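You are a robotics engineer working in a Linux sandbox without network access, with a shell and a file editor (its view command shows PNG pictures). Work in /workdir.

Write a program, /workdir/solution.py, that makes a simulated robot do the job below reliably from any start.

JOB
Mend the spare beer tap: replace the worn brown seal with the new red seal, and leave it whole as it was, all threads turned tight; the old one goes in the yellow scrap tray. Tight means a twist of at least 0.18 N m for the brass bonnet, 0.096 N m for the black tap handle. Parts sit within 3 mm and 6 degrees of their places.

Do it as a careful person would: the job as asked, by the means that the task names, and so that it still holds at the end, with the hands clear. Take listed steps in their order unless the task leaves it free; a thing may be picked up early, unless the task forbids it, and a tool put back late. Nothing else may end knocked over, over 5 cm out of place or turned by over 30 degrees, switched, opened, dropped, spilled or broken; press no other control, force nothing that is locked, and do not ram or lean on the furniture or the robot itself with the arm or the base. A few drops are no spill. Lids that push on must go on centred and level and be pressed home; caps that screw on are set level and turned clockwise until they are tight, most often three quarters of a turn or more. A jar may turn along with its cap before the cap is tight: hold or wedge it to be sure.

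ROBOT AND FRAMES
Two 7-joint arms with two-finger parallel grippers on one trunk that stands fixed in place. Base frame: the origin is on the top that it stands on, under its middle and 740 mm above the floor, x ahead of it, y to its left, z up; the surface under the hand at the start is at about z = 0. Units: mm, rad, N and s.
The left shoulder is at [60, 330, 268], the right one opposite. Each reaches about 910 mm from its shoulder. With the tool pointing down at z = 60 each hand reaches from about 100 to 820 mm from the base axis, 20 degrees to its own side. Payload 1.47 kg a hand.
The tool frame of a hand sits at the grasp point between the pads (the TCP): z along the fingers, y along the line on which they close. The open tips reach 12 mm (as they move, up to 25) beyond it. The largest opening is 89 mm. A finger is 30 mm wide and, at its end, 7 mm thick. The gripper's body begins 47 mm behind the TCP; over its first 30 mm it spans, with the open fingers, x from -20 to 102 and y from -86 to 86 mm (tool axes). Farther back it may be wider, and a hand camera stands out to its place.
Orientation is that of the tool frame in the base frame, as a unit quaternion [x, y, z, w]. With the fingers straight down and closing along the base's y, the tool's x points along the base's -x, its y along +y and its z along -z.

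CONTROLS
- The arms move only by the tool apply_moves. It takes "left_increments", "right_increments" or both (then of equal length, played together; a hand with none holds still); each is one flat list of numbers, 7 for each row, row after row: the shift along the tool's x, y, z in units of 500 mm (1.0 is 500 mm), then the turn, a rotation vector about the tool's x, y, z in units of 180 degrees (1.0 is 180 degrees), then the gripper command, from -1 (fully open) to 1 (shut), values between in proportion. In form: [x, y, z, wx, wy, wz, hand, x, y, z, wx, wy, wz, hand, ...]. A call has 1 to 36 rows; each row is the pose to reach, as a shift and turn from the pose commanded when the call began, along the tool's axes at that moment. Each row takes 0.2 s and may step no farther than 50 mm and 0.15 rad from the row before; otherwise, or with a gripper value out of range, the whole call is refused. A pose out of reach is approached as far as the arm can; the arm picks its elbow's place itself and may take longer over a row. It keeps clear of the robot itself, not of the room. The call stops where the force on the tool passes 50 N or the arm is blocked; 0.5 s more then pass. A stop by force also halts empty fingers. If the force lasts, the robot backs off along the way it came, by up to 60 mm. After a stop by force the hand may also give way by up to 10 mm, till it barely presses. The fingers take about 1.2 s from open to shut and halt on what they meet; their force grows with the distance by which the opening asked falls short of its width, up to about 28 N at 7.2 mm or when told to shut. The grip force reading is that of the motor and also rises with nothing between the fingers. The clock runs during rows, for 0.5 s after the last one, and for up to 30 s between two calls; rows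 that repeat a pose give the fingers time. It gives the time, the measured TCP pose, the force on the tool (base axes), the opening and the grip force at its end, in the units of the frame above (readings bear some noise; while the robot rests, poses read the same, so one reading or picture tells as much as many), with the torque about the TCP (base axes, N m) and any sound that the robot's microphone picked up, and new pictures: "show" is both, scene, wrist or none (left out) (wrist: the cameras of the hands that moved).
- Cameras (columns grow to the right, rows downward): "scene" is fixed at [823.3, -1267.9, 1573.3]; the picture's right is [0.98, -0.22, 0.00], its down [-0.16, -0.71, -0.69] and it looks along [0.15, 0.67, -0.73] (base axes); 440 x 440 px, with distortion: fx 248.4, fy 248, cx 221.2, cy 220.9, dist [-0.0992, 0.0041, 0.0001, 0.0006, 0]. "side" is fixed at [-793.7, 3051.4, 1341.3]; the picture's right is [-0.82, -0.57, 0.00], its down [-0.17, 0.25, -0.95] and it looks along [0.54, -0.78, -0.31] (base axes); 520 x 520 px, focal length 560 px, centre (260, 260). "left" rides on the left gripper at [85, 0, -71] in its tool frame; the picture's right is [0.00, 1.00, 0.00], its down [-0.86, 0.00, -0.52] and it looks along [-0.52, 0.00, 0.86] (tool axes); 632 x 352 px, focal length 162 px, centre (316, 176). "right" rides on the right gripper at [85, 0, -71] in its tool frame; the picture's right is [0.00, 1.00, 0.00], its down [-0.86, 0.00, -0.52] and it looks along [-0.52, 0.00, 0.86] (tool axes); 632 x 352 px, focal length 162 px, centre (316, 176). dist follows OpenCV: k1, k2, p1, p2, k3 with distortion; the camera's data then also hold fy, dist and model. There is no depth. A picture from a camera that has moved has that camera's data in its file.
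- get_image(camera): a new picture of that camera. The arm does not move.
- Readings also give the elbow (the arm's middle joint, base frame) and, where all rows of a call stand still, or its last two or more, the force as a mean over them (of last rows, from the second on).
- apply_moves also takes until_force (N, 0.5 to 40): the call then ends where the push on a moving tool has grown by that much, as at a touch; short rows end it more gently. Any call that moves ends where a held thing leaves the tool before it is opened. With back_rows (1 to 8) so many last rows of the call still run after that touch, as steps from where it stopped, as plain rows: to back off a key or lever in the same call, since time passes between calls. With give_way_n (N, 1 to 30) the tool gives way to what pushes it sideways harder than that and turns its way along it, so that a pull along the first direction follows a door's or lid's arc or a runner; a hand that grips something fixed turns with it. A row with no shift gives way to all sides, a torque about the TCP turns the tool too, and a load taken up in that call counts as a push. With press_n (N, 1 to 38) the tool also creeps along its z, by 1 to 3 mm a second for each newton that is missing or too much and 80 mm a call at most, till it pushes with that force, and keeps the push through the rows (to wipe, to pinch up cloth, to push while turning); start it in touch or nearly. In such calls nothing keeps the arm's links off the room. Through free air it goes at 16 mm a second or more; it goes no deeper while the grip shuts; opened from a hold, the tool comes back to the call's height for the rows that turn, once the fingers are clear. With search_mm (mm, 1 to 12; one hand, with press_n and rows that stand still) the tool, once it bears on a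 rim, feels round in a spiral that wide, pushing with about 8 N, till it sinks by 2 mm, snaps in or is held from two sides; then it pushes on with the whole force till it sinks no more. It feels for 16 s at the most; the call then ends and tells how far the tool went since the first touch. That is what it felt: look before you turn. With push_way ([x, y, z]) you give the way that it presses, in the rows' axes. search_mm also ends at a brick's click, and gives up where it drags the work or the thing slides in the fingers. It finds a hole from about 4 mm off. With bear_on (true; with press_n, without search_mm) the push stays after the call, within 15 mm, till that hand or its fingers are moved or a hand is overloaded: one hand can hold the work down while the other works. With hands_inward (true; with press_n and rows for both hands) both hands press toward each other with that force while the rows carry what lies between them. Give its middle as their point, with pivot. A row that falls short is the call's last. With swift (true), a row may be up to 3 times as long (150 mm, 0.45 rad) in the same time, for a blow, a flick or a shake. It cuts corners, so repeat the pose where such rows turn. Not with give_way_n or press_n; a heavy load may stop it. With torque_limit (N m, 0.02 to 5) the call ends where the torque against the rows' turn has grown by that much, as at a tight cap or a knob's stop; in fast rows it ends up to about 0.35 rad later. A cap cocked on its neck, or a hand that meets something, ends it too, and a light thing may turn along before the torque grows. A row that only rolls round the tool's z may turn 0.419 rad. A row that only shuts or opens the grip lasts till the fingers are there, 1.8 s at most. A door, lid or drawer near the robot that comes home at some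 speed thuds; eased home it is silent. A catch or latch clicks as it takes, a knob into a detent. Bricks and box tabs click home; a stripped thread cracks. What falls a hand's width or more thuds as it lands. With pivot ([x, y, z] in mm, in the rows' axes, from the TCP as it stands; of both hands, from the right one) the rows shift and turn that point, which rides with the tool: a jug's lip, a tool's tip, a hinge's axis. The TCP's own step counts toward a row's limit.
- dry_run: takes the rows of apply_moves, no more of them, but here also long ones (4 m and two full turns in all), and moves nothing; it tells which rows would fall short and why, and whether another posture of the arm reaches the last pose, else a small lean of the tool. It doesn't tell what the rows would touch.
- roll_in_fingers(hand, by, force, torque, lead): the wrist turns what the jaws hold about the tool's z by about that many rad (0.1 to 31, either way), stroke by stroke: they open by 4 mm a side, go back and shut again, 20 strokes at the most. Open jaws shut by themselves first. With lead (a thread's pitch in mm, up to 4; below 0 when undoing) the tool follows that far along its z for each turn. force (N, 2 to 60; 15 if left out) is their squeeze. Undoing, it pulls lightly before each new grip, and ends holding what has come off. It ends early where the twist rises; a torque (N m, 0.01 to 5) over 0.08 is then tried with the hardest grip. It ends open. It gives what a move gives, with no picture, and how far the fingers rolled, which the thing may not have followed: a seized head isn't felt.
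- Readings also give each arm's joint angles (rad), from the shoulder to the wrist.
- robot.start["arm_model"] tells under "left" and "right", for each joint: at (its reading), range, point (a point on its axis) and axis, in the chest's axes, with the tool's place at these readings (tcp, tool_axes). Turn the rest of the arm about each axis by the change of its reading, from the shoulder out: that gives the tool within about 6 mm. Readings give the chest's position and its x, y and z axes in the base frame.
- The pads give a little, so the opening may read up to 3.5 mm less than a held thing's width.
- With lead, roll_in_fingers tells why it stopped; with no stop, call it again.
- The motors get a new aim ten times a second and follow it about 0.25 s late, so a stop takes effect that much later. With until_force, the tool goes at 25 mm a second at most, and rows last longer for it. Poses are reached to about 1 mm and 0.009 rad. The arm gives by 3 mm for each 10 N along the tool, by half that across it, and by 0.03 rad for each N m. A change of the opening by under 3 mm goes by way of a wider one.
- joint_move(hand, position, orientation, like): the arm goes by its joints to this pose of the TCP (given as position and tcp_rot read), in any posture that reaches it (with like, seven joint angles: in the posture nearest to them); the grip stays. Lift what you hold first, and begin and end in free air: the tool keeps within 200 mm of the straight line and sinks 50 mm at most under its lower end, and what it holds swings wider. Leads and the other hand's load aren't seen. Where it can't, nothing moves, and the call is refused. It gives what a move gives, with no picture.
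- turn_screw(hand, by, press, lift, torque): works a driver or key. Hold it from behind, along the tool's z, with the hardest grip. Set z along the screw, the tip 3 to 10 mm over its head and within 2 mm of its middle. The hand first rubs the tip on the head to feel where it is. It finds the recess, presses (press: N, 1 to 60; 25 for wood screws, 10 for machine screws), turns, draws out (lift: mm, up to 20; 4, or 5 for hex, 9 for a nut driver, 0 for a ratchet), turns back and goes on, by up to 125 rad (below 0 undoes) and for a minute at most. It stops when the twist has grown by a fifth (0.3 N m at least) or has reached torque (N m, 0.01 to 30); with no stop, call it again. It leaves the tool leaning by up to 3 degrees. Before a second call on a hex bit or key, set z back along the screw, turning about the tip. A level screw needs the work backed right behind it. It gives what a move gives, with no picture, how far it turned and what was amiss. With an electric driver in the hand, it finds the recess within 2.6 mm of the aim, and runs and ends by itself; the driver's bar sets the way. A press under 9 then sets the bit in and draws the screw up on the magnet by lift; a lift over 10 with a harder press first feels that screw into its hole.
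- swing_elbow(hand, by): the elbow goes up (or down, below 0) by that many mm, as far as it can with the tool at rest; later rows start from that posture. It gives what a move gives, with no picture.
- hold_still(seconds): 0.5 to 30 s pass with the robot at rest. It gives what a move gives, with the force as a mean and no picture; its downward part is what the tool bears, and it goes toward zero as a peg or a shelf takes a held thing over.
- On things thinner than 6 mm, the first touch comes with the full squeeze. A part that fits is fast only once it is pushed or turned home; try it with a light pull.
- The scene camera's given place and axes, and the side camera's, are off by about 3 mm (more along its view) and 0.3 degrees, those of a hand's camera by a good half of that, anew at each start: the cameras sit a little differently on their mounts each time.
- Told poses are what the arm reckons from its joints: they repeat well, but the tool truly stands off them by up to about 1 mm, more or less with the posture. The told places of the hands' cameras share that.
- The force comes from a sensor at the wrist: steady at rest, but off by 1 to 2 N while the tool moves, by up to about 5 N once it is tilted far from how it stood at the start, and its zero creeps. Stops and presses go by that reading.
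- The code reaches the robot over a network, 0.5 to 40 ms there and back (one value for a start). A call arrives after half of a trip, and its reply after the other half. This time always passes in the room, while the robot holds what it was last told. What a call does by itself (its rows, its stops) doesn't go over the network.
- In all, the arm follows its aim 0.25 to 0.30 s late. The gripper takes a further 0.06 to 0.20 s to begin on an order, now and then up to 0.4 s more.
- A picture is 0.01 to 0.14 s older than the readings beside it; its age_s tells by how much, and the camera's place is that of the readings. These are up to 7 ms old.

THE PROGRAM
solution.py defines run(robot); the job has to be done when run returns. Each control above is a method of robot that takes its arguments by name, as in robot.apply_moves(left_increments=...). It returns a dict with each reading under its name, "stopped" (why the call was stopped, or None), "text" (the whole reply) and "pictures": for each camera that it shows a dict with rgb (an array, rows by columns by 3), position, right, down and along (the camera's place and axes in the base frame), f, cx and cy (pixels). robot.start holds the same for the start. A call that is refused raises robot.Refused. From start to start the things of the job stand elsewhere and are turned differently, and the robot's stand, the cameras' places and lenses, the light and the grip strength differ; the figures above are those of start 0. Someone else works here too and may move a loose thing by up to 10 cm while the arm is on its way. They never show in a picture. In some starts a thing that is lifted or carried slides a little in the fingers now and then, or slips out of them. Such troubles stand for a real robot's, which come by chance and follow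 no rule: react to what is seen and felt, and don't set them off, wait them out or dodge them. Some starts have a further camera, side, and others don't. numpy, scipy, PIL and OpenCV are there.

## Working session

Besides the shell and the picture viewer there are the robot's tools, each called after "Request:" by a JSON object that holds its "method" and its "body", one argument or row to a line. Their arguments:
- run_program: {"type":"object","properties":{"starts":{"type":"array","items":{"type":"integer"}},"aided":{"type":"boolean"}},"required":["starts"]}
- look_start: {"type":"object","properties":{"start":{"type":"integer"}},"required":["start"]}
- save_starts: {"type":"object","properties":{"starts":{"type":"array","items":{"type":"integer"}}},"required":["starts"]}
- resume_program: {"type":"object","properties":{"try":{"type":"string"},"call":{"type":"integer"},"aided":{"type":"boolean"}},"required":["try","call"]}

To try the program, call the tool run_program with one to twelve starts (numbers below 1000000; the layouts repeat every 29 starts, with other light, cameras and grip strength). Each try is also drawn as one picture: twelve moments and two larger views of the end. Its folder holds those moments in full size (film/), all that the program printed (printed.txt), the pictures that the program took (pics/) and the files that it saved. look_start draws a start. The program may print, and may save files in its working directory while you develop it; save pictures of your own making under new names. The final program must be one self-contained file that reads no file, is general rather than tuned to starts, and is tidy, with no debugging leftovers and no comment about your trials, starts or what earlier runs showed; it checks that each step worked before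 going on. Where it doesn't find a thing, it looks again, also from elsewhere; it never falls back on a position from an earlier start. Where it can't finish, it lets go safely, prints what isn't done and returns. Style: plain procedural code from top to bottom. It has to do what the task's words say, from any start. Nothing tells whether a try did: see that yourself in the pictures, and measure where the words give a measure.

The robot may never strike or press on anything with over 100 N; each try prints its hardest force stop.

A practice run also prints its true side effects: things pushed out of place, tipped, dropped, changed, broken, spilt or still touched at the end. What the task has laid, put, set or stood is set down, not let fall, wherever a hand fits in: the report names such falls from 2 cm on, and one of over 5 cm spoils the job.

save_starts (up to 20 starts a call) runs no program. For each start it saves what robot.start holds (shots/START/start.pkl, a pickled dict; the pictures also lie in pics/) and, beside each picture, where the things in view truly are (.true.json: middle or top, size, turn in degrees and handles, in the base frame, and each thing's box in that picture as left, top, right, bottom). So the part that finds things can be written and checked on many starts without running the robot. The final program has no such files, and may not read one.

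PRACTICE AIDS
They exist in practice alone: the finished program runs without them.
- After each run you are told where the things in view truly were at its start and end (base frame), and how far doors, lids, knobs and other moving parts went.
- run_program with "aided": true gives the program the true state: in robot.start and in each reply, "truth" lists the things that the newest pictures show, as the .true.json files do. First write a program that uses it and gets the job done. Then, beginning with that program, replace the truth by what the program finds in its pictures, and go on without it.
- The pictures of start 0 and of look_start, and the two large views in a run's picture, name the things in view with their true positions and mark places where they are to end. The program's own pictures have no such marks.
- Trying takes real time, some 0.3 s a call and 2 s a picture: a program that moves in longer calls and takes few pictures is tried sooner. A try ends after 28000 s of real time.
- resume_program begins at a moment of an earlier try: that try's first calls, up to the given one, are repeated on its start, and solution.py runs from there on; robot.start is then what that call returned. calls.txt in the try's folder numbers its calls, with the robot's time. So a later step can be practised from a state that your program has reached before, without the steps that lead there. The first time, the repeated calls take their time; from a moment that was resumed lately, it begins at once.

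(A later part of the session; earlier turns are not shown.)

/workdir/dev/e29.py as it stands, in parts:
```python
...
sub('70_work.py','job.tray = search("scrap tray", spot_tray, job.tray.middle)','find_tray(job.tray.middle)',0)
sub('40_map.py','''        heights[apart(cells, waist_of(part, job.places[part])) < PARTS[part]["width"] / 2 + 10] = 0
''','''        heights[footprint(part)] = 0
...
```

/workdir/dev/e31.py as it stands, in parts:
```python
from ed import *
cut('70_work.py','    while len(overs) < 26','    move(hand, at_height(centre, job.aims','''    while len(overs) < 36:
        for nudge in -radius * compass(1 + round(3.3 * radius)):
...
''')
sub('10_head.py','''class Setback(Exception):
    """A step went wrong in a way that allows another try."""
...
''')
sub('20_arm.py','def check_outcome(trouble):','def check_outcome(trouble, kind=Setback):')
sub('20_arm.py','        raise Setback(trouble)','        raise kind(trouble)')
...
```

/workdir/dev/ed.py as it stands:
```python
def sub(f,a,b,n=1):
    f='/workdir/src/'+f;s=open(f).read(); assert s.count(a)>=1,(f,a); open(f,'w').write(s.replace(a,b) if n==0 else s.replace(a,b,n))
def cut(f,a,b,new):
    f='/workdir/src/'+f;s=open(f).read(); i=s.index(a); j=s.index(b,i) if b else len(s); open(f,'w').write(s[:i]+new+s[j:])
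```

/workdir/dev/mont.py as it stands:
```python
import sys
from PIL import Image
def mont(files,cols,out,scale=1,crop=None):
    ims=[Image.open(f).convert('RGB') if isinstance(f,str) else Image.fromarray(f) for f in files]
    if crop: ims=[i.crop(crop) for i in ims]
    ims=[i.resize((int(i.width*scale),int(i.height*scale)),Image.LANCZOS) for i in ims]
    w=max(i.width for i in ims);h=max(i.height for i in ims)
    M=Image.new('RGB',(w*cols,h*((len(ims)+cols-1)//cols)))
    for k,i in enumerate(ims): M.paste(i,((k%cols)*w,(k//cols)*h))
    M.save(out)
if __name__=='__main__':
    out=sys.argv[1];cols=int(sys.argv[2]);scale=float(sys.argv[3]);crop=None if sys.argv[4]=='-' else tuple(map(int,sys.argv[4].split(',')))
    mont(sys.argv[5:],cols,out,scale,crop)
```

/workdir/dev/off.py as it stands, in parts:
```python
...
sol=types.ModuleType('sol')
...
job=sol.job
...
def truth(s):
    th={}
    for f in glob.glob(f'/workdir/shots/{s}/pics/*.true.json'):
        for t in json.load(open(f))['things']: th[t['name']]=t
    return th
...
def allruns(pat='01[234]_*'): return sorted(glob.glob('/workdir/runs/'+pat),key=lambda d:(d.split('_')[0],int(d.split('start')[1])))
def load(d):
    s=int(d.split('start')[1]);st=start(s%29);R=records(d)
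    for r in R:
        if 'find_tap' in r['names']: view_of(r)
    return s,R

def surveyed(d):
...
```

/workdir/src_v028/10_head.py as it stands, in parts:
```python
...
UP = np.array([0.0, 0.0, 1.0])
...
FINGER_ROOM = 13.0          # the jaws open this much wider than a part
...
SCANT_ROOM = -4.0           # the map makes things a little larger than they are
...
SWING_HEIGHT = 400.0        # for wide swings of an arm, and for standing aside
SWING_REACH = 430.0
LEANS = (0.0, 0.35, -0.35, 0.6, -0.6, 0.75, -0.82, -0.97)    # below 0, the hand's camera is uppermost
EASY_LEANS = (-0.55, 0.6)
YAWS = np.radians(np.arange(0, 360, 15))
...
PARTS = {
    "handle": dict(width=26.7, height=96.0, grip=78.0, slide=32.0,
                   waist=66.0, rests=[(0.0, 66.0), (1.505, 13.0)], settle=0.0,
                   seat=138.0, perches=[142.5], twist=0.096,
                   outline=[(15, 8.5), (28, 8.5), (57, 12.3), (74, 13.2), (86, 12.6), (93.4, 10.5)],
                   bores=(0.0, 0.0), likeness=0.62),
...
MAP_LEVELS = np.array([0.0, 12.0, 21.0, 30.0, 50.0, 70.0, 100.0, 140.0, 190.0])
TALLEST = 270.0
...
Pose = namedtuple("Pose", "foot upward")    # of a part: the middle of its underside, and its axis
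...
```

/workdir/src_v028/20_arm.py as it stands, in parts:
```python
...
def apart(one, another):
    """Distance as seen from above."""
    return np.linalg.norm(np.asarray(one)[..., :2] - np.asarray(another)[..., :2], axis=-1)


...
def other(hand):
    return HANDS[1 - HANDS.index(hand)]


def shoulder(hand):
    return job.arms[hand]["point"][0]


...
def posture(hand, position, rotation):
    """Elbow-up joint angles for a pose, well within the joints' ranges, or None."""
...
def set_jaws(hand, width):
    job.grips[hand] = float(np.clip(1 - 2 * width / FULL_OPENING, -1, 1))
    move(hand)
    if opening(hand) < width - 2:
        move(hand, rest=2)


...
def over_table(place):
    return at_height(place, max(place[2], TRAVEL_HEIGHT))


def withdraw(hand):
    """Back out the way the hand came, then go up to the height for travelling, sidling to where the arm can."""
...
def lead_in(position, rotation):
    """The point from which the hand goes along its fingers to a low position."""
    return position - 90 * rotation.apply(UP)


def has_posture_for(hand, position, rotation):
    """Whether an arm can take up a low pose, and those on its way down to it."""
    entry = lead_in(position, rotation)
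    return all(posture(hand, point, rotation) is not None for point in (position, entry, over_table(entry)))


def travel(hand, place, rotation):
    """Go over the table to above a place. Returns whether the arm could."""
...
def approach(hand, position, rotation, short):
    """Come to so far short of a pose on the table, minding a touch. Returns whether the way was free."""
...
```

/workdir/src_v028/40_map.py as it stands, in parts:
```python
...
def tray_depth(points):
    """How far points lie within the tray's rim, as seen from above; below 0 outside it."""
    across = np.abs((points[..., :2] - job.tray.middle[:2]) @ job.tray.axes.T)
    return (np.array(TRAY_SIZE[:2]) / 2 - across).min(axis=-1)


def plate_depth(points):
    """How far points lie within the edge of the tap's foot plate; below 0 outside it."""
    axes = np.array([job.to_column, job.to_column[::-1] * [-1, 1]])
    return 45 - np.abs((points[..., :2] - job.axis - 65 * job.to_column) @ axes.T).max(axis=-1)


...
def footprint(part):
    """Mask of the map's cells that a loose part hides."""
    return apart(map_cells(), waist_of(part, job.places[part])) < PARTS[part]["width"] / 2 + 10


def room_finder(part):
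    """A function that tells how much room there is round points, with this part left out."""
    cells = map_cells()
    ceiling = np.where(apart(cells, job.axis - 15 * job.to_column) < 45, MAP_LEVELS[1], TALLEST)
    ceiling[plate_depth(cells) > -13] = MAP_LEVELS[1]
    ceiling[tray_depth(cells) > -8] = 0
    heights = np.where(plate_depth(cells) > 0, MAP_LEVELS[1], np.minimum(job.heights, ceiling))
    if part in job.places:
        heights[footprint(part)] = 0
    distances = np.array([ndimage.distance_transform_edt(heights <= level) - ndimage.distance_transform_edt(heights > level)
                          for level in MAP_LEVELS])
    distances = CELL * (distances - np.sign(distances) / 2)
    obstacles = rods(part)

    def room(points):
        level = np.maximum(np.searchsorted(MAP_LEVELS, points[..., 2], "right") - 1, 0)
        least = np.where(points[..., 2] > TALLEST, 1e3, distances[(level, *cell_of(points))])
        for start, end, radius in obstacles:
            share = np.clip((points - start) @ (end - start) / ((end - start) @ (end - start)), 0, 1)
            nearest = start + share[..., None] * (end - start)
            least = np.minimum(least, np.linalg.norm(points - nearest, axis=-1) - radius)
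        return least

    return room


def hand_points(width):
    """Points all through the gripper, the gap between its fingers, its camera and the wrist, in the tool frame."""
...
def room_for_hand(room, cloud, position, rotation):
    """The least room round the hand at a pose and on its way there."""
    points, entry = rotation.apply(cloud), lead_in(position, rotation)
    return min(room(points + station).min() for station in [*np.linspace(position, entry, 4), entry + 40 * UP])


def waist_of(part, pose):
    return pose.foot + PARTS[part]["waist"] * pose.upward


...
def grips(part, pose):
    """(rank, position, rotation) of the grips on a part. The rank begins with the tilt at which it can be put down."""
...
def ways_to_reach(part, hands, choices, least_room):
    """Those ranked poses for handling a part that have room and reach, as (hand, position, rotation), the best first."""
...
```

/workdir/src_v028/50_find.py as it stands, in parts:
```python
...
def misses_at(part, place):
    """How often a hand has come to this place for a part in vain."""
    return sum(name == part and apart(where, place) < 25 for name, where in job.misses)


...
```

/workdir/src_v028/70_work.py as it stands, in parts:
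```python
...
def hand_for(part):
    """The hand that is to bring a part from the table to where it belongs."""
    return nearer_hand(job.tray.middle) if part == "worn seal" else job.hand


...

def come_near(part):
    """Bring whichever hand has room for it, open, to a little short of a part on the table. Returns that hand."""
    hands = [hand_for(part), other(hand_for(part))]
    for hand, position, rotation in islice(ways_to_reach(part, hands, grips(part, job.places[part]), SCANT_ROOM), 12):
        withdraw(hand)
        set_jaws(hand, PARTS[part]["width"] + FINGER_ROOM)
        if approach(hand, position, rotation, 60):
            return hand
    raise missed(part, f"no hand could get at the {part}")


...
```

```bash
cd /workdir/dev; cat > e32.py <<'E'
from ed import *
sub('10_head.py','''SWING_REACH = 430.0
''','''SWING_REACH = 430.0
ARM_ROOM = 215.0            # between a wrist and the other arm's upright
''')
sub('20_arm.py','''    entry = lead_in(position, rotation)
    return all(posture(hand, point, rotation) is not None for point in (position, entry, over_table(entry)))
''','''    entry = lead_in(position, rotation)
    if apart(position - 250 * rotation.apply(UP), shoulder(other(hand))) < ARM_ROOM:
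        return False
    return all(posture(hand, point, rotation) is not None for point in (position, entry, over_table(entry)))
''')
sub('40_map.py','''< 45, MAP_LEVELS[1], TALLEST)
    ceiling[plate_depth(cells) > -13] = MAP_LEVELS[1]
    ceiling[tray_depth(cells) > -8] = 0
    heights = np.where(plate_depth(cells) > 0, MAP_LEVELS[1], np.minimum(job.heights, ceiling))
''','''< 45, 0, TALLEST)
    ceiling[plate_depth(cells) > -13] = np.minimum(ceiling[plate_depth(cells) > -13], MAP_LEVELS[1])
    ceiling[tray_depth(cells) > -8] = 0
    heights = np.where(plate_depth(cells) > 0, MAP_LEVELS[1], np.minimum(job.heights, ceiling))
''')
sub('70_work.py','''        if approach(hand, position, rotation, 60):
            return hand
''','''        if approach(hand, position, rotation, 60):
            return hand
        job.mishaps.append((position, rotation))
''')
E
python3 e32.py; cat > t40.py <<'E'
from off import *
# observed moves
import re
for d in allruns('0[12]*'):
    try: L=open(d+'/trace.txt').read().splitlines()
    except: continue
    last=None
    for l in L:
        m=re.match(r'(\d+) PIC \w ([a-z ]+):(\S*) true \[([^\]]*)\]',l)
        if 'slipped' in l: last=None
        if m and 'pick_up' in m[3]:
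            p=np.array(eval(m[4]))
            if last and last[0]==m[2] and int(m[1])-last[2]<4 and np.linalg.norm(p-last[1])>15: print(d[-13:],m[2],last[1],p,round(np.linalg.norm(p-last[1])),end=' | ')
            last=(m[2],p,int(m[1]))
E
python3 t40.py; echo; cat > t41.py <<'E'
from off import *
rng=np.random.default_rng(int(sys.argv[1]));N=int(sys.argv[2]);out=[]
seen={}
for d in allruns('02[3456]_*'): seen[int(d.split('start')[1])%29]=d
for lay,d in sorted(seen.items())[int(sys.argv[1])%2::2]:
    s,R,V=surveyed(d)
    r=[r for r in R if r['part']=='new seal' and 'pick_up' in r['names']][0]
    job.hand=[q for q in R if q['part']=='handle'][0]['hand'];job.on_tap=set()
    P={k:sol.Pose(v,sol.UP) for k,v in r['places'].items()}
    job.places=dict(P);job.heights[sol.footprint('new seal')]=0
    for part,n in (('new seal',3*N),('washer',N),('bonnet',N),('handle',N)):
        base=P[part].foot;job.places[part]=P[part];room0=sol.room_finder(part);k=0
        while k<n:
            a=rng.uniform(0,6.283);q=base+rng.uniform(50,100)*np.array([np.cos(a),np.sin(a),0]);w=sol.PARTS[part]['width']/2
            if min(room0((q+[0,0,z])[None])[0] for z in (4,sol.PARTS[part]['height']))<w-2 or sol.tray_depth(q)>-w-2 or sol.plate_depth(q)>-w-2: continue
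            k+=1;job.places[part]=sol.Pose(q,sol.UP)
            way=next(sol.ways_to_reach(part,[job.hand,sol.other(job.hand)],sol.grips(part,job.places[part]),-30),None)
            sp=-99 if way is None else sol.room_for_hand(sol.room_finder(part),sol.hand_points(2*w+13),way[1],way[2])
            out.append((d,part,q,sp))
        job.places.pop(part)
pickle.dump(out,open(f'/tmp/t41_{sys.argv[1]}.pkl','wb'))
E
export OMP_NUM_THREADS=1 OPENBLAS_NUM_THREADS=1; time (timeout 550 python3 t41.py 0 4 & timeout 550 python3 t41.py 1 4; wait); cat > t42.py <<'E'
from off import *
O=sum([pickle.load(open(f'/tmp/t41_{a}.pkl','rb')) for a in sys.argv[1:]],[])
for part in ('new seal','washer','bonnet','handle'):
    S=np.array([o[3] for o in O if o[1]==part]);print(part,len(S),{t:int((S<=t).sum()) for t in (5,0,-4,-10,-90)})
for d,part,q,sp in O:
    if sp<=-2: print(d[-12:],part,q[:2].round(),(q[:2]-truth(int(d.split('start')[1])%29)['brass bonnet']['centre'][:2]).round(),round(sp,1))
E
python3 t42.py 0 1
```

```text
ns/012_start0 new seal [410.  71.   4.] [427. 133.   4.] 64 | ns/016_start8 bonnet [ 320. -190.   14.] [ 377. -258.   14.] 89 | s/016_start10 new seal [371. 280.   4.] [307. 327.   4.] 79 | ns/017_start4 washer [440. 131.   4.] [535. 102.   4.] 99 | s/017_start21 washer [210.  91.   4.] [247. 127.   4.] 52 | s/018_start17 new seal [488.  11.   4.] [532. -31.   4.] 61 | s/019_start35 washer [350. -30.   4.] [332. -86.   4.] 59 | s/019_start49 new seal [370. 113.   4.] [305.  43.   4.] 96 | s/023_start96 new seal [173. -23.   4.] [152.  52.   4.] 78 | s/024_start97 new seal [320. -10.   4.] [267.   0.   4.] 54 | /024_start105 washer [330. -10.   4.] [279.  31.   4.] 65 | /025_start112 new seal [281.  10.   4.] [263. -70.   4.] 82 | Traceback (most recent call last):
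  File "/workdir/dev/t41.py", line 12, in <module>
    base=P[part].foot;job.places[part]=P[part];room0=sol.room_finder(part);k=0
                                                     ~~~~~~~~~~~~~~~^^^^^^
  File "sol", line 685, in room_finder
  File "sol", line 640, in tray_depth
AttributeError: 'NoneType' object has no attribute 'middle'

real	5m55.990s
user	9m21.015s
sys	0m1.028s
Traceback (most recent call last):
  File "/workdir/dev/t42.py", line 2, in <module>
    O=sum([pickle.load(open(f'/tmp/t41_{a}.pkl','rb')) for a in sys.argv[1:]],[])
                       ~~~~^^^^^^^^^^^^^^^^^^^^^^^^^^
FileNotFoundError: [Errno 2] No such file or directory: '/tmp/t41_1.pkl'
```

```bash
cd /workdir/dev; sed -i "s/    job.hand=\[q for q/    job.tray=types.SimpleNamespace(**r['tray'])\n    job.hand=[q for q/" t41.py; export OMP_NUM_THREADS=1 OPENBLAS_NUM_THREADS=1; (timeout 560 python3 t41.py 2 4 & timeout 560 python3 t41.py 1 4; wait); python3 t42.py 0 1 2
```

```text
new seal 528 {5: 84, 0: 41, -4: 12, -10: 0, -90: 0}
washer 176 {5: 34, 0: 13, -4: 2, -10: 1, -90: 0}
bonnet 176 {5: 1, 0: 0, -4: 0, -10: 0, -90: 0}
handle 176 {5: 2, 0: 0, -4: 0, -10: 0, -90: 0}
025_start118 new seal [406. -23.] [126.  37.] -2.0
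/023_start91 new seal [284. -21.] [  4. -11.] -6.0
/023_start93 washer [428. -41.] [  98. -131.] -2.0
/026_start97 new seal [417. -21.] [ 87. -61.] -2.0
/026_start97 new seal [270. -32.] [-60. -72.] -2.0
024_start103 new seal [441.   9.] [111. -81.] -6.9
024_start103 new seal [442.  19.] [112. -71.] -6.0
024_start103 washer [ 429. -168.] [  99. -258.] -2.0
/026_start49 new seal [421. 161.] [ 91. 171.] -2.2
025_start113 washer [ 371. -169.] [ 91. -59.] -14.0
026_start115 new seal [149. 153.] [-181.  263.] -2.0
026_start119 new seal [282.  38.] [-48.  -2.] -4.1
026_start119 new seal [292.  47.] [-38.   7.] -3.9
/023_start92 washer [254. 263.] [-76. 323.] -6.0
/026_start94 new seal [319.  10.] [-11. -30.] -4.0
/026_start94 new seal [303.  25.] [-27. -15.] -4.7
/023_start96 new seal [230. -14.] [-50.  -4.] -4.5
025_start112 new seal [373. -50.] [  93. -140.] -2.0
025_start112 new seal [378.  29.] [ 98. -61.] -6.9
025_start112 new seal [374. -21.] [  94. -111.] -2.0
025_start112 washer [ 326. -129.] [  46. -219.] -3.7
025_start118 new seal [295.  35.] [15. 95.] -2.3
/023_start91 new seal [267.  -4.] [-13.   6.] -4.2
/023_start91 new seal [191.  74.] [-89.  84.] -2.5
/023_start91 new seal [262.   3.] [-18.  13.] -3.1
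/023_start91 new seal [259. -30.] [-21. -20.] -5.0
/023_start91 washer [524. 167.] [244. 177.] -2.0
/026_start97 new seal [278.  38.] [-52.  -2.] -4.1
/026_start97 new seal [ 319. -102.] [ -11. -142.] -2.0
/024_start99 washer [ 302. -660.] [ -28. -250.] -2.0
024_start101 washer [ 136. -142.] [-194. -232.] -2.0
024_start103 new seal [443. -63.] [ 113. -153.] -6.0
024_start103 new seal [443. -41.] [ 113. -131.] -6.0
024_start103 washer [ 432. -142.] [ 102. -232.] -2.0
026_start105 washer [387. -49.] [57. 61.] -3.7
/026_start49 new seal [416. 175.] [ 86. 185.] -2.0
/026_start49 new seal [416. 179.] [ 86. 189.] -2.0
025_start109 new seal [ 57. -30.] [-223.   30.] -2.0
025_start113 washer [ 279. -140.] [ -1. -30.] -3.7
025_start113 washer [ 251. -229.] [ -29. -119.] -3.7
026_start115 new seal [270.  52.] [-60. 162.] -2.6
```

```bash
cd /workdir/dev; cat > t43.py <<'E'
from off import *
O=sum([pickle.load(open(f'/tmp/t41_{a}.pkl','rb')) for a in '012'],[])
O=sorted([o for o in O if o[3]<-3],key=lambda o:o[0])
L0,Y0,LE0=sol.MAP_LEVELS,sol.YAWS,sol.LEANS
O=O[:len(O)//2] if sys.argv[1]=='0' else O[len(O)//2:]
for d,part,q,sp in O:
    res=[]
    for var in ('lev','jaw','yaw','lean'):
        if var=='lev':
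            sol.MAP_LEVELS=np.r_[0,7,L0[1:]];sol.YAWS=Y0;sol.LEANS=LE0;sol.FINGER_ROOM=13
            s,R,V=surveyed(d)
            r=[r for r in R if r['part']=='new seal' and 'pick_up' in r['names']][0]
            job.tray=types.SimpleNamespace(**r['tray']);job.hand=[x for x in R if x['part']=='handle'][0]['hand'];job.on_tap=set()
            job.places={k:sol.Pose(v,sol.UP) for k,v in r['places'].items()};job.heights[sol.footprint('new seal')]=0
            if part!='new seal': job.places.pop('new seal')
            job.places[part]=sol.Pose(q,sol.UP)
        if var=='jaw': sol.FINGER_ROOM=8
        if var=='yaw': sol.YAWS=np.radians(np.arange(0,360,7.5))
        if var=='lean': sol.LEANS=LE0+(-1.15,)
        way=next(sol.ways_to_reach(part,[job.hand,sol.other(job.hand)],sol.grips(part,job.places[part]),-30),None)
        res.append(-99 if way is None else round(float(sol.room_for_hand(sol.room_finder(part),sol.hand_points(22+sol.FINGER_ROOM),way[1],way[2])),1))
    print(d[-12:],part,(q[:2]-job.axis).round(),'tray',round(-sol.tray_depth(q)),'plate',round(-sol.plate_depth(q)),round(sp,1),res,flush=True)
E
export OMP_NUM_THREADS=1 OPENBLAS_NUM_THREADS=1; (timeout 560 python3 t43.py 0 & timeout 560 python3 t43.py 1; wait)
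```

```text
025_start112 new seal [ 98. -61.] tray 162 plate 16 -6.9 [-6.9, -6.0, -6.0, -6.0]
/023_start91 new seal [  4. -11.] tray 47 plate 16 -6.0 [-6.0, -6.2, -6.2, -6.2]
025_start112 washer [  46. -219.] tray 325 plate 174 -3.7 [-3.3, -2.9, -2.9, -2.9]
/023_start91 new seal [-13.   6.] tray 34 plate 33 -4.2 [-4.2, -1.7, -1.6, -1.6]
025_start113 washer [ 91. -59.] tray 177 plate 14 -14.0 [-14.0, -14.0, -14.0, -14.0]
/023_start91 new seal [-18.  13.] tray 32 plate 38 -3.1 [-3.1, -1.5, -0.3, -0.3]
025_start113 washer [ -1. -30.] tray 93 plate 21 -3.7 [-2.0, 2.0, 2.0, 2.0]
/023_start91 new seal [-21. -20.] tray 21 plate 41 -5.0 [-5.0, -4.2, -4.2, -4.2]
025_start113 washer [ -29. -119.] tray 163 plate 74 -3.7 [-3.7, -3.7, -3.7, -3.7]
/023_start92 washer [-76. 323.] tray 195 plate 278 -6.0 [-6.0, -6.0, -6.0, -3.7]
026_start105 washer [57. 61.] tray 135 plate 16 -3.7 [2.0, -2.0, 2.0, 2.0]
/023_start96 new seal [-50.  -4.] tray 89 plate 70 -4.5 [-4.5, -4.4, -4.2, -4.2]
026_start119 new seal [-48.  -2.] tray 108 plate 68 -4.1 [-4.1, -4.0, -4.0, -4.0]
024_start103 new seal [111. -81.] tray 213 plate 36 -6.9 [-6.9, -6.9, -6.0, -3.7]
026_start119 new seal [-38.   7.] tray 96 plate 58 -3.9 [-3.9, -4.6, -4.3, -4.3]
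024_start103 new seal [112. -71.] tray 204 plate 26 -6.0 [-6.0, -6.0, -6.0, -3.7]
024_start103 new seal [ 113. -153.] tray 284 plate 108 -6.0 [-6.0, -6.0, -6.0, -2.0]
/026_start94 new seal [-11. -30.] tray 132 plate 31 -4.0 [-4.0, -3.0, 0.5, 0.5]
024_start103 new seal [ 113. -131.] tray 263 plate 86 -6.0 [-6.0, -6.0, -6.0, -3.7]
/026_start94 new seal [-27. -15.] tray 141 plate 47 -4.7 [-4.7, -3.7, -3.7, -3.7]
/026_start97 new seal [-52.  -2.] tray 19 plate 72 -4.1 [-4.1, -4.2, -3.8, -3.8]
```

```bash
cd /workdir/dev; cat > e33.py <<'E'
from ed import *
cut('40_map.py','    ceiling = np.where(apart(cells','    heights = np.where(plate','''    ceiling = np.where(plate_depth(cells) > -13, MAP_LEVELS[1], TALLEST)
    ceiling[(apart(cells, job.axis - 15 * job.to_column) < 45) | (tray_depth(cells) > -8)] = 0
''')
cut('70_work.py','def come_near','        withdraw(hand)\n        set_jaws(hand, PARTS[part]["width"] + FINGER_ROOM)','''def come_near(part):
    """Bring whichever hand has room for it, open, to a little short of a part on the table. Returns that hand.

    After a miss the hand also ventures, by feel, where the map leaves it less room.
    """
    pose, hands = job.places[part], [hand_for(part), other(hand_for(part))]
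    least_room = SCANT_ROOM * min(1 + misses_at(part, waist_of(part, pose)), 3)
    for hand, position, rotation in islice(ways_to_reach(part, hands, grips(part, pose), least_room), 12):
''')
E
python3 e33.py; cd ..; dev/mk.sh dev; diff <(cat src_v028/*.py) <(cat src/*.py)
```

```text
1563 solution.py
28a29
> ARM_ROOM = 215.0            # between a wrist and the other arm's upright
364a366,367
>     if apart(position - 250 * rotation.apply(UP), shoulder(other(hand))) < ARM_ROOM:
>         return False
680,682c683,684
<     ceiling = np.where(apart(cells, job.axis - 15 * job.to_column) < 45, MAP_LEVELS[1], TALLEST)
<     ceiling[plate_depth(cells) > -13] = MAP_LEVELS[1]
<     ceiling[tray_depth(cells) > -8] = 0
---
>     ceiling = np.where(plate_depth(cells) > -13, MAP_LEVELS[1], TALLEST)
>     ceiling[(apart(cells, job.axis - 15 * job.to_column) < 45) | (tray_depth(cells) > -8)] = 0
1118,1120c1120,1126
<     """Bring whichever hand has room for it, open, to a little short of a part on the table. Returns that hand."""
<     hands = [hand_for(part), other(hand_for(part))]
<     for hand, position, rotation in islice(ways_to_reach(part, hands, grips(part, job.places[part]), SCANT_ROOM), 12):
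---
>     """Bring whichever hand has room for it, open, to a little short of a part on the table. Returns that hand.
> 
>     After a miss the hand also ventures, by feel, where the map leaves it less room.
>     """
>     pose, hands = job.places[part], [hand_for(part), other(hand_for(part))]
>     least_room = SCANT_ROOM * min(1 + misses_at(part, waist_of(part, pose)), 3)
>     for hand, position, rotation in islice(ways_to_reach(part, hands, grips(part, pose), least_room), 12):
1124a1131
>         job.mishaps.append((position, rotation))
```

Request:
{"method": "run_program", "body": {
  "starts": [120,128,132,133,134,135,136,137,138,139,140,141],
  "aided": true
}}

```text
start 120: the program ran to its end; ended at 699 s after 392 calls; force stops 0; side effects: none; picture: runs/031_start120/film.png
truly, at the start (base frame, mm): new red seal middle [278.0, 55.0, 4.0], turned -3.0 degrees; brass bonnet middle [280.0, -10.0, 114.0], turned -90.0 degrees; black tap handle middle [280.0, -10.0, 186.0], turned -90.0 degrees; scrap tray top [166.0, 11.0, 4.0], turned -169.0 degrees
truly, at the end (base frame, mm): new red seal middle [280.0, -10.0, 112.0], turned -110.0 degrees; brass bonnet middle [280.0, -10.0, 114.0], turned -42.0 degrees; black tap handle middle [280.0, -10.0, 186.0], turned -15.0 degrees; scrap tray top [166.0, 11.0, 4.0], turned -169.0 degrees; clear globe middle [180.0, -610.0, 46.0], turned -90.0 degrees; red vendor lid middle [180.0, -785.0, 16.0], turned -90.0 degrees; peanut vendor leaflet middle [409.0, -700.0, 133.0], turned -90.0 degrees; pulp egg flat middle [270.0, 830.0, 9.0], turned -90.0 degrees; black gasket middle [-10.0, -785.0, 4.0], turned -90.0 degrees; silver top ring middle [-10.0, -610.0, 6.0], turned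 -90.0 degrees
The bonnet is tight: it bore 0.39 N m.
The handle is tight: it bore 0.25 N m.
The tap is mended.

start 128: the program ran to its end; ended at 898 s after 508 calls; force stops 0; side effects: none; picture: runs/031_start128/film.png
truly, at the start (base frame, mm): new red seal middle [214.0, -336.0, 4.0], turned -26.0 degrees; brass bonnet middle [330.0, -410.0, 114.0], turned -90.0 degrees; black tap handle middle [330.0, -410.0, 186.0], turned -90.0 degrees; scrap tray top [408.0, -230.0, 4.0], turned -175.0 degrees; long black stem middle [230.0, -30.0, 23.0], turned -90.0 degrees; short brass stem middle [230.0, 35.0, 17.0], turned -90.0 degrees; brass salt holder middle [230.0, -105.0, 18.0], turned -90.0 degrees; egg carrier middle [380.0, -40.0, 9.0], turned -90.0 degrees
truly, at the end (base frame, mm): new red seal middle [330.0, -410.0, 112.0], turned -39.0 degrees; brass bonnet middle [330.0, -410.0, 114.0], turned 9.0 degrees; black tap handle middle [330.0, -410.0, 186.0], turned -30.0 degrees; scrap tray top [408.0, -230.0, 4.0], turned -175.0 degrees; peg board middle [260.0, -585.0, 10.0], turned -90.0 degrees; clear globe middle [230.0, -1010.0, 46.0], turned -90.0 degrees
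Trying again: the new seal needs a better grip for the tap.
Trying again: the bonnet slipped out of the fingers.
Trying again: the bonnet needs a better grip for the tap.
Trying again: the bonnet does not stand upright yet.
Trying again: the bonnet needs a better grip for the tap.
Trying again: the bonnet slipped out of the fingers.
The bonnet is tight: it bore 0.36 N m.
The handle is tight: it bore 0.41 N m.
The tap is mended.

start 132: the program ran to its end; ended at 710 s after 397 calls; force stops 0; side effects: none; picture: runs/031_start132/film.png
truly, at the start (base frame, mm): new red seal middle [360.0, -31.0, 4.0], turned -2.0 degrees; brass bonnet middle [330.0, 90.0, 114.0], turned -90.0 degrees; black tap handle middle [330.0, 90.0, 186.0], turned -90.0 degrees; scrap tray top [364.0, 255.0, 4.0], turned 10.0 degrees; beer tap leaflet middle [546.0, -116.0, 133.0], turned -92.0 degrees; yellow scrap tray middle [364.0, 255.0, 13.0], turned 10.0 degrees; brass salt holder middle [230.0, 395.0, 18.0], turned -90.0 degrees
truly, at the end (base frame, mm): brass bonnet middle [330.0, 90.0, 114.0], turned -47.0 degrees; black tap handle middle [330.0, 90.0, 186.0], turned -33.0 degrees; worn brown seal middle [366.0, 254.0, 8.0], turned 161.0 degrees; scrap tray top [364.0, 255.0, 4.0], turned 10.0 degrees; blue salt shaker middle [230.0, 805.0, 32.0], turned -90.0 degrees; red vendor lid middle [230.0, -685.0, 16.0], turned -90.0 degrees; black gasket middle [40.0, -685.0, 4.0], turned -90.0 degrees; clear globe middle [230.0, -510.0, 46.0], turned -90.0 degrees; egg stand foot middle [350.0, 670.0, 65.0], turned -90.0 degrees; short brass stem middle [230.0, 535.0, 17.0], turned -90.0 degrees
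The bonnet is tight: it bore 0.37 N m.
The handle is tight: it bore 0.21 N m.
The tap is mended.

start 133: the program ran to its end; ended at 747 s after 437 calls; force stops 0; side effects: none; picture: runs/031_start133/film.png
truly, at the start (base frame, mm): new red seal middle [297.0, -228.0, 4.0], turned -177.0 degrees; brass bonnet middle [330.0, -210.0, 114.0], turned -90.0 degrees; black tap handle middle [330.0, -210.0, 186.0], turned -90.0 degrees; scrap tray top [146.0, -78.0, 4.0], turned 61.0 degrees; brass salt holder middle [230.0, 95.0, 18.0], turned -90.0 degrees; beer tap leaflet middle [524.0, -446.0, 133.0], turned -103.0 degrees; yellow scrap tray middle [146.0, -78.0, 13.0], turned 61.0 degrees; long black stem middle [230.0, 170.0, 23.0], turned -90.0 degrees; egg carrier middle [380.0, 160.0, 9.0], turned -90.0 degrees; peg board middle [260.0, -385.0, 10.0], turned -90.0 degrees
truly, at the end (base frame, mm): new red seal middle [329.0, -210.0, 112.0], turned 166.0 degrees; brass bonnet middle [330.0, -210.0, 114.0], turned -43.0 degrees; black tap handle middle [330.0, -210.0, 186.0], turned -31.0 degrees; scrap tray top [146.0, -78.0, 4.0], turned 61.0 degrees; clear globe middle [230.0, -810.0, 46.0], turned -90.0 degrees; silver top ring middle [40.0, -810.0, 6.0], turned -90.0 degrees; pulp egg flat middle [320.0, 630.0, 9.0], turned -90.0 degrees
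Trying again: the new seal needs a better grip for the tap.
The bonnet is tight: it bore 0.39 N m.
The handle is tight: it bore 0.36 N m.
The tap is mended.

start 134: the program ran to its end; ended at 745 s after 420 calls; force stops 0; side effects: none; picture: runs/031_start134/film.png
truly, at the start (base frame, mm): new red seal middle [269.0, 27.0, 4.0], turned 20.0 degrees; brass bonnet middle [330.0, -110.0, 114.0], turned -90.0 degrees; black tap handle middle [330.0, -110.0, 186.0], turned -90.0 degrees; scrap tray top [199.0, -88.0, 4.0], turned 82.0 degrees; peg board middle [260.0, -285.0, 10.0], turned -90.0 degrees
truly, at the end (base frame, mm): brass bonnet middle [330.0, -110.0, 114.0], turned -49.0 degrees; black tap handle middle [330.0, -110.0, 186.0], turned -31.0 degrees; worn brown seal middle [197.0, -91.0, 8.0], turned 91.0 degrees; scrap tray top [199.0, -89.0, 4.0], turned 82.0 degrees; clear globe middle [230.0, -710.0, 46.0], turned -90.0 degrees; blue salt shaker middle [230.0, 605.0, 32.0], turned -90.0 degrees; silver top ring middle [40.0, -710.0, 6.0], turned -90.0 degrees; red vendor lid middle [230.0, -885.0, 16.0], turned -90.0 degrees; pulp egg flat middle [320.0, 730.0, 9.0], turned -90.0 degrees; peanut vendor leaflet middle [459.0, -800.0, 133.0], turned -90.0 degrees; boiled egg middle [388.0, 696.0, 35.0], turned -90.0 degrees; black gasket middle [40.0, -885.0, 4.0], turned -90.0 degrees
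Trying again: the washer does not lie as it was last seen.
The bonnet is tight: it bore 0.38 N m.
The handle is tight: it bore 0.29 N m.
The tap is mended.

start 135: the program ran to its end; ended at 705 s after 393 calls; force stops 0; side effects: none; picture: runs/031_start135/film.png
truly, at the start (base frame, mm): new red seal middle [343.0, 162.0, 4.0], turned -13.0 degrees; brass bonnet middle [280.0, -10.0, 114.0], turned -90.0 degrees; black tap handle middle [280.0, -10.0, 186.0], turned -90.0 degrees; scrap tray top [159.0, 86.0, 4.0], turned -43.0 degrees; beer tap leaflet middle [535.0, -191.0, 133.0], turned -98.0 degrees
truly, at the end (base frame, mm): brass bonnet middle [280.0, -10.0, 114.0], turned -43.0 degrees; black tap handle middle [280.0, -10.0, 186.0], turned -30.0 degrees; scrap tray top [159.0, 86.0, 4.0], turned -43.0 degrees; clear globe middle [180.0, -610.0, 46.0], turned -90.0 degrees; red vendor lid middle [180.0, -785.0, 16.0], turned -90.0 degrees; peanut vendor leaflet middle [409.0, -700.0, 133.0], turned -90.0 degrees; pulp egg flat middle [270.0, 830.0, 9.0], turned -90.0 degrees; black gasket middle [-10.0, -785.0, 4.0], turned -90.0 degrees; silver top ring middle [-10.0, -610.0, 6.0], turned -90.0 degrees
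The bonnet is tight: it bore 0.41 N m.
The handle is tight: it bore 0.29 N m.
The tap is mended.

start 136: the program ran to its end; ended at 735 s after 427 calls; force stops 0; side effects: none; picture: runs/031_start136/film.png
truly, at the start (base frame, mm): new red seal middle [370.0, 113.0, 4.0], turned 114.0 degrees; brass bonnet middle [330.0, -10.0, 114.0], turned -90.0 degrees; black tap handle middle [330.0, -10.0, 186.0], turned -90.0 degrees; scrap tray top [480.0, 129.0, 4.0], turned -86.0 degrees; brass salt holder middle [230.0, 295.0, 18.0], turned -90.0 degrees
truly, at the end (base frame, mm): brass bonnet middle [330.0, -10.0, 114.0], turned -43.0 degrees; black tap handle middle [330.0, -10.0, 186.0], turned -45.0 degrees; worn brown seal middle [483.0, 126.0, 8.0], turned -90.0 degrees; scrap tray top [480.0, 129.0, 4.0], turned -86.0 degrees; clear globe middle [230.0, -610.0, 46.0], turned -90.0 degrees; red vendor lid middle [230.0, -785.0, 16.0], turned -90.0 degrees; black gasket middle [40.0, -785.0, 4.0], turned -90.0 degrees; boiled egg middle [388.0, 796.0, 35.0], turned -90.0 degrees; silver top ring middle [40.0, -610.0, 6.0], turned -90.0 degrees; pulp egg flat middle [320.0, 830.0, 9.0], turned -90.0 degrees; peanut vendor leaflet middle [459.0, -700.0, 133.0], turned -90.0 degrees
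Trying again: the washer is not to be seen where it was.
The bonnet is tight: it bore 0.39 N m.
The handle is tight: it bore 0.21 N m.
The tap is mended.

start 137: the program ran to its end; ended at 732 s after 405 calls; force stops 0; side effects: none; picture: runs/031_start137/film.png
truly, at the start (base frame, mm): new red seal middle [324.0, 143.0, 4.0], turned -115.0 degrees; brass bonnet middle [330.0, -110.0, 114.0], turned -90.0 degrees; black tap handle middle [330.0, -110.0, 186.0], turned -90.0 degrees; scrap tray top [364.0, 36.0, 4.0], turned -23.0 degrees
truly, at the end (base frame, mm): brass bonnet middle [330.0, -110.0, 114.0], turned -46.0 degrees; black tap handle middle [330.0, -110.0, 186.0], turned -34.0 degrees; worn brown seal middle [369.0, 38.0, 8.0], turned 150.0 degrees; scrap tray top [365.0, 36.0, 4.0], turned -23.0 degrees; clear globe middle [230.0, -710.0, 46.0], turned -90.0 degrees; blue salt shaker middle [230.0, 605.0, 32.0], turned -90.0 degrees; silver top ring middle [40.0, -710.0, 6.0], turned -90.0 degrees; red vendor lid middle [230.0, -885.0, 16.0], turned -90.0 degrees; pulp egg flat middle [320.0, 730.0, 9.0], turned -90.0 degrees; peanut vendor leaflet middle [459.0, -800.0, 133.0], turned -90.0 degrees; boiled egg middle [388.0, 696.0, 35.0], turned -90.0 degrees; black gasket middle [40.0, -885.0, 4.0], turned -90.0 degrees
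The bonnet is tight: it bore 0.40 N m.
The handle is tight: it bore 0.31 N m.
The tap is mended.

start 138: the program ran to its end; ended at 942 s after 527 calls; force stops 0; side effects: none; picture: runs/031_start138/film.png
truly, at the start (base frame, mm): new red seal middle [135.0, -4.0, 4.0], turned -6.0 degrees; brass bonnet middle [280.0, -60.0, 114.0], turned -90.0 degrees; black tap handle middle [280.0, -60.0, 186.0], turned -90.0 degrees; scrap tray top [314.0, 107.0, 4.0], turned 175.0 degrees; beer tap leaflet middle [521.0, -248.0, 133.0], turned -97.0 degrees
truly, at the end (base frame, mm): brass bonnet middle [280.0, -60.0, 114.0], turned -67.0 degrees; black tap handle middle [280.0, -60.0, 186.0], turned -30.0 degrees; worn brown seal middle [318.0, 106.0, 8.0], turned -148.0 degrees; scrap tray top [314.0, 107.0, 4.0], turned 175.0 degrees; clear globe middle [180.0, -660.0, 46.0], turned -90.0 degrees; blue salt shaker middle [180.0, 655.0, 32.0], turned -90.0 degrees; red vendor lid middle [180.0, -835.0, 16.0], turned -90.0 degrees; peanut vendor leaflet middle [409.0, -750.0, 133.0], turned -90.0 degrees; boiled egg middle [338.0, 746.0, 35.0], turned -90.0 degrees; pulp egg flat middle [270.0, 780.0, 9.0], turned -90.0 degrees; silver top ring middle [-10.0, -660.0, 6.0], turned -90.0 degrees; black gasket middle [-10.0, -835.0, 4.0], turned -90.0 degrees
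Trying again: the washer slipped out of the fingers.
Trying again: the new seal slipped out of the fingers.
Trying again: the bonnet slipped out of the fingers.
Trying again: the bonnet slipped out of the fingers.
The bonnet is tight: it bore 0.39 N m.
The handle is tight: it bore 0.50 N m.
The tap is mended.

start 139: the program ran to its end; ended at 715 s after 395 calls; force stops 0; side effects: none; picture: runs/031_start139/film.png
truly, at the start (base frame, mm): new red seal middle [318.0, 114.0, 4.0], turned 108.0 degrees; brass bonnet middle [330.0, 40.0, 114.0], turned -90.0 degrees; black tap handle middle [330.0, 40.0, 186.0], turned -90.0 degrees; scrap tray top [472.0, 205.0, 4.0], turned -89.0 degrees
truly, at the end (base frame, mm): brass bonnet middle [330.0, 40.0, 114.0], turned -43.0 degrees; black tap handle middle [330.0, 40.0, 186.0], turned -22.0 degrees; worn brown seal middle [475.0, 208.0, 8.0], turned -88.0 degrees; scrap tray top [472.0, 205.0, 4.0], turned -89.0 degrees; blue salt shaker middle [230.0, 755.0, 32.0], turned -90.0 degrees; red vendor lid middle [230.0, -735.0, 16.0], turned -90.0 degrees; clear globe middle [230.0, -560.0, 46.0], turned -90.0 degrees; black gasket middle [40.0, -735.0, 4.0], turned -90.0 degrees; boiled egg middle [388.0, 846.0, 35.0], turned -90.0 degrees; peanut vendor leaflet middle [459.0, -650.0, 133.0], turned -90.0 degrees; pulp egg flat middle [320.0, 880.0, 9.0], turned -90.0 degrees
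The bonnet is tight: it bore 0.38 N m.
The handle is tight: it bore 0.38 N m.
The tap is mended.

start 140: the program ran to its end; ended at 736 s after 412 calls; force stops 0; side effects: none; picture: runs/031_start140/film.png
truly, at the start (base frame, mm): new red seal middle [446.0, 2.0, 4.0], turned -149.0 degrees; brass bonnet middle [330.0, -110.0, 114.0], turned -90.0 degrees; black tap handle middle [330.0, -110.0, 186.0], turned -90.0 degrees; scrap tray top [167.0, -42.0, 4.0], turned -71.0 degrees; brass salt holder middle [230.0, 195.0, 18.0], turned -90.0 degrees; yellow scrap tray middle [167.0, -42.0, 13.0], turned -71.0 degrees; peg board middle [260.0, -285.0, 10.0], turned -90.0 degrees; beer tap leaflet middle [558.0, -359.0, 133.0], turned -90.0 degrees; long black stem middle [230.0, 270.0, 23.0], turned -90.0 degrees
truly, at the end (base frame, mm): brass bonnet middle [330.0, -110.0, 114.0], turned -47.0 degrees; black tap handle middle [330.0, -110.0, 186.0], turned -31.0 degrees; worn brown seal middle [171.0, -46.0, 8.0], turned -75.0 degrees; scrap tray top [167.0, -42.0, 4.0], turned -71.0 degrees; clear globe middle [230.0, -710.0, 46.0], turned -90.0 degrees; silver top ring middle [40.0, -710.0, 6.0], turned -90.0 degrees; red vendor lid middle [230.0, -885.0, 16.0], turned -90.0 degrees; pulp egg flat middle [320.0, 730.0, 9.0], turned -90.0 degrees; peanut vendor leaflet middle [459.0, -800.0, 133.0], turned -90.0 degrees; boiled egg middle [388.0, 696.0, 35.0], turned -90.0 degrees; black gasket middle [40.0, -885.0, 4.0], turned -90.0 degrees
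Trying again: the washer does not lie as it was last seen.
The bonnet is tight: it bore 0.40 N m.
The handle is tight: it bore 0.24 N m.
The tap is mended.

start 141: the program crashed; ended at 1815 s after 1178 calls; force stops 0; side effects: tap seal worn is still touched; picture: runs/031_start141/film.png
truly, at the start (base frame, mm): new red seal middle [326.0, 2.0, 4.0], turned -50.0 degrees; brass bonnet middle [280.0, 90.0, 114.0], turned -90.0 degrees; black tap handle middle [280.0, 90.0, 186.0], turned -90.0 degrees; scrap tray top [250.0, 269.0, 4.0], turned -96.0 degrees; beer tap leaflet middle [485.0, -71.0, 133.0], turned -90.0 degrees
truly, at the end (base frame, mm): new red seal middle [326.0, 2.0, 4.0], turned -50.0 degrees; white lever washer middle [281.0, -50.0, 4.0], turned 88.0 degrees; brass bonnet middle [360.0, 211.0, 14.0], turned -164.0 degrees; black tap handle middle [301.0, -169.0, 48.0], turned -69.0 degrees; worn brown seal middle [189.0, 80.0, 377.0], turned 63.0 degrees; scrap tray top [250.0, 269.0, 4.0], turned -96.0 degrees; blue salt shaker middle [180.0, 805.0, 32.0], turned -90.0 degrees; egg stand foot middle [300.0, 670.0, 65.0], turned -90.0 degrees; peg board middle [210.0, -85.0, 10.0], turned -90.0 degrees; boiled egg middle [338.0, 896.0, 35.0], turned -90.0 degrees; short brass stem middle [180.0, 535.0, 17.0], turned -90.0 degrees; yellow scrap tray middle [250.0, 269.0, 13.0], turned -96.0 degrees; pulp egg flat middle [270.0, 930.0, 9.0], turned -90.0 degrees
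right hand could not get into the scrap tray.
Trying again: the right hand could not get into the scrap tray.
Trying again: the right hand could not get into the scrap tray.
Trying again: the right hand could not get into the scrap tray.
Trying again: the right hand could not get into the scrap tray.
Trying again: the right hand could not get into the scrap tray.
Trying again: the right hand could not get into the scrap tray.
Traceback (most recent call last):
  File "solution.py", line 1561, in run
    _run(spy)
    ~~~~^^^^^
  File "solution.py", line 1495, in run
    persist(*steps[0][1:])
    ~~~~~~~^^^^^^^^^^^^^^^
  File "solution.py", line 1448, in persist
    return step(*arguments)
  File "solution.py", line 1426, in scrap_worn_seal
    carry("worn seal", lay_in_tray)
    ~~~~~^^^^^^^^^^^^^^^^^^^^^^^^^^
  File "solution.py", line 1420, in carry
    deliver()
    ~~~~~~~^^
  File "solution.py", line 1105, in lay_in_tray
    find_tray(job.tray.middle)
    ~~~~~~~~~^^^^^^^^^^^^^^^^^
  File "solution.py", line 1029, in find_tray
    job.tray = search("scrap tray", [spot_tray], near, views)
               ~~~~~~^^^^^^^^^^^^^^^^^^^^^^^^^^^^^^^^^^^^^^^^
  File "solution.py", line 1022, in search
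    found = spot(look_round(hand, place))
                 ~~~~~~~~~~^^^^^^^^^^^^^
  File "solution.py", line 878, in look_round
    if travel(hand, at_height(place, 310), pointing(easy_yaw(hand, place) + turn))]
       ~~~~~~^^^^^^^^^^^^^^^^^^^^^^^^^^^^^^^^^^^^^^^^^^^^^^^^^^^^^^^^^^^^^^^^^^^^^
  File "solution.py", line 375, in travel
    return swing_to(hand, over_table(place), rotation)
  File "solution.py", line 344, in swing_to
    joint_move(hand, *station)
    ~~~~~~~~~~^^^^^^^^^^^^^^^^
  File "solution.py", line 316, in joint_move
    job.reading = job.robot.joint_move(hand=hand, position=position.tolist(),
                  ~~~~~~~~~~~~~~~~~~~~^^^^^^^^^^^^^^^^^^^^^^^^^^^^^^^^^^^^^^^
  File "solution.py", line 1528, in w
    if _D['n']>1150: raise SystemError('call cap')
                     ^^^^^^^^^^^^^^^^^^^^^^^^^^^^^
SystemError: call cap
```

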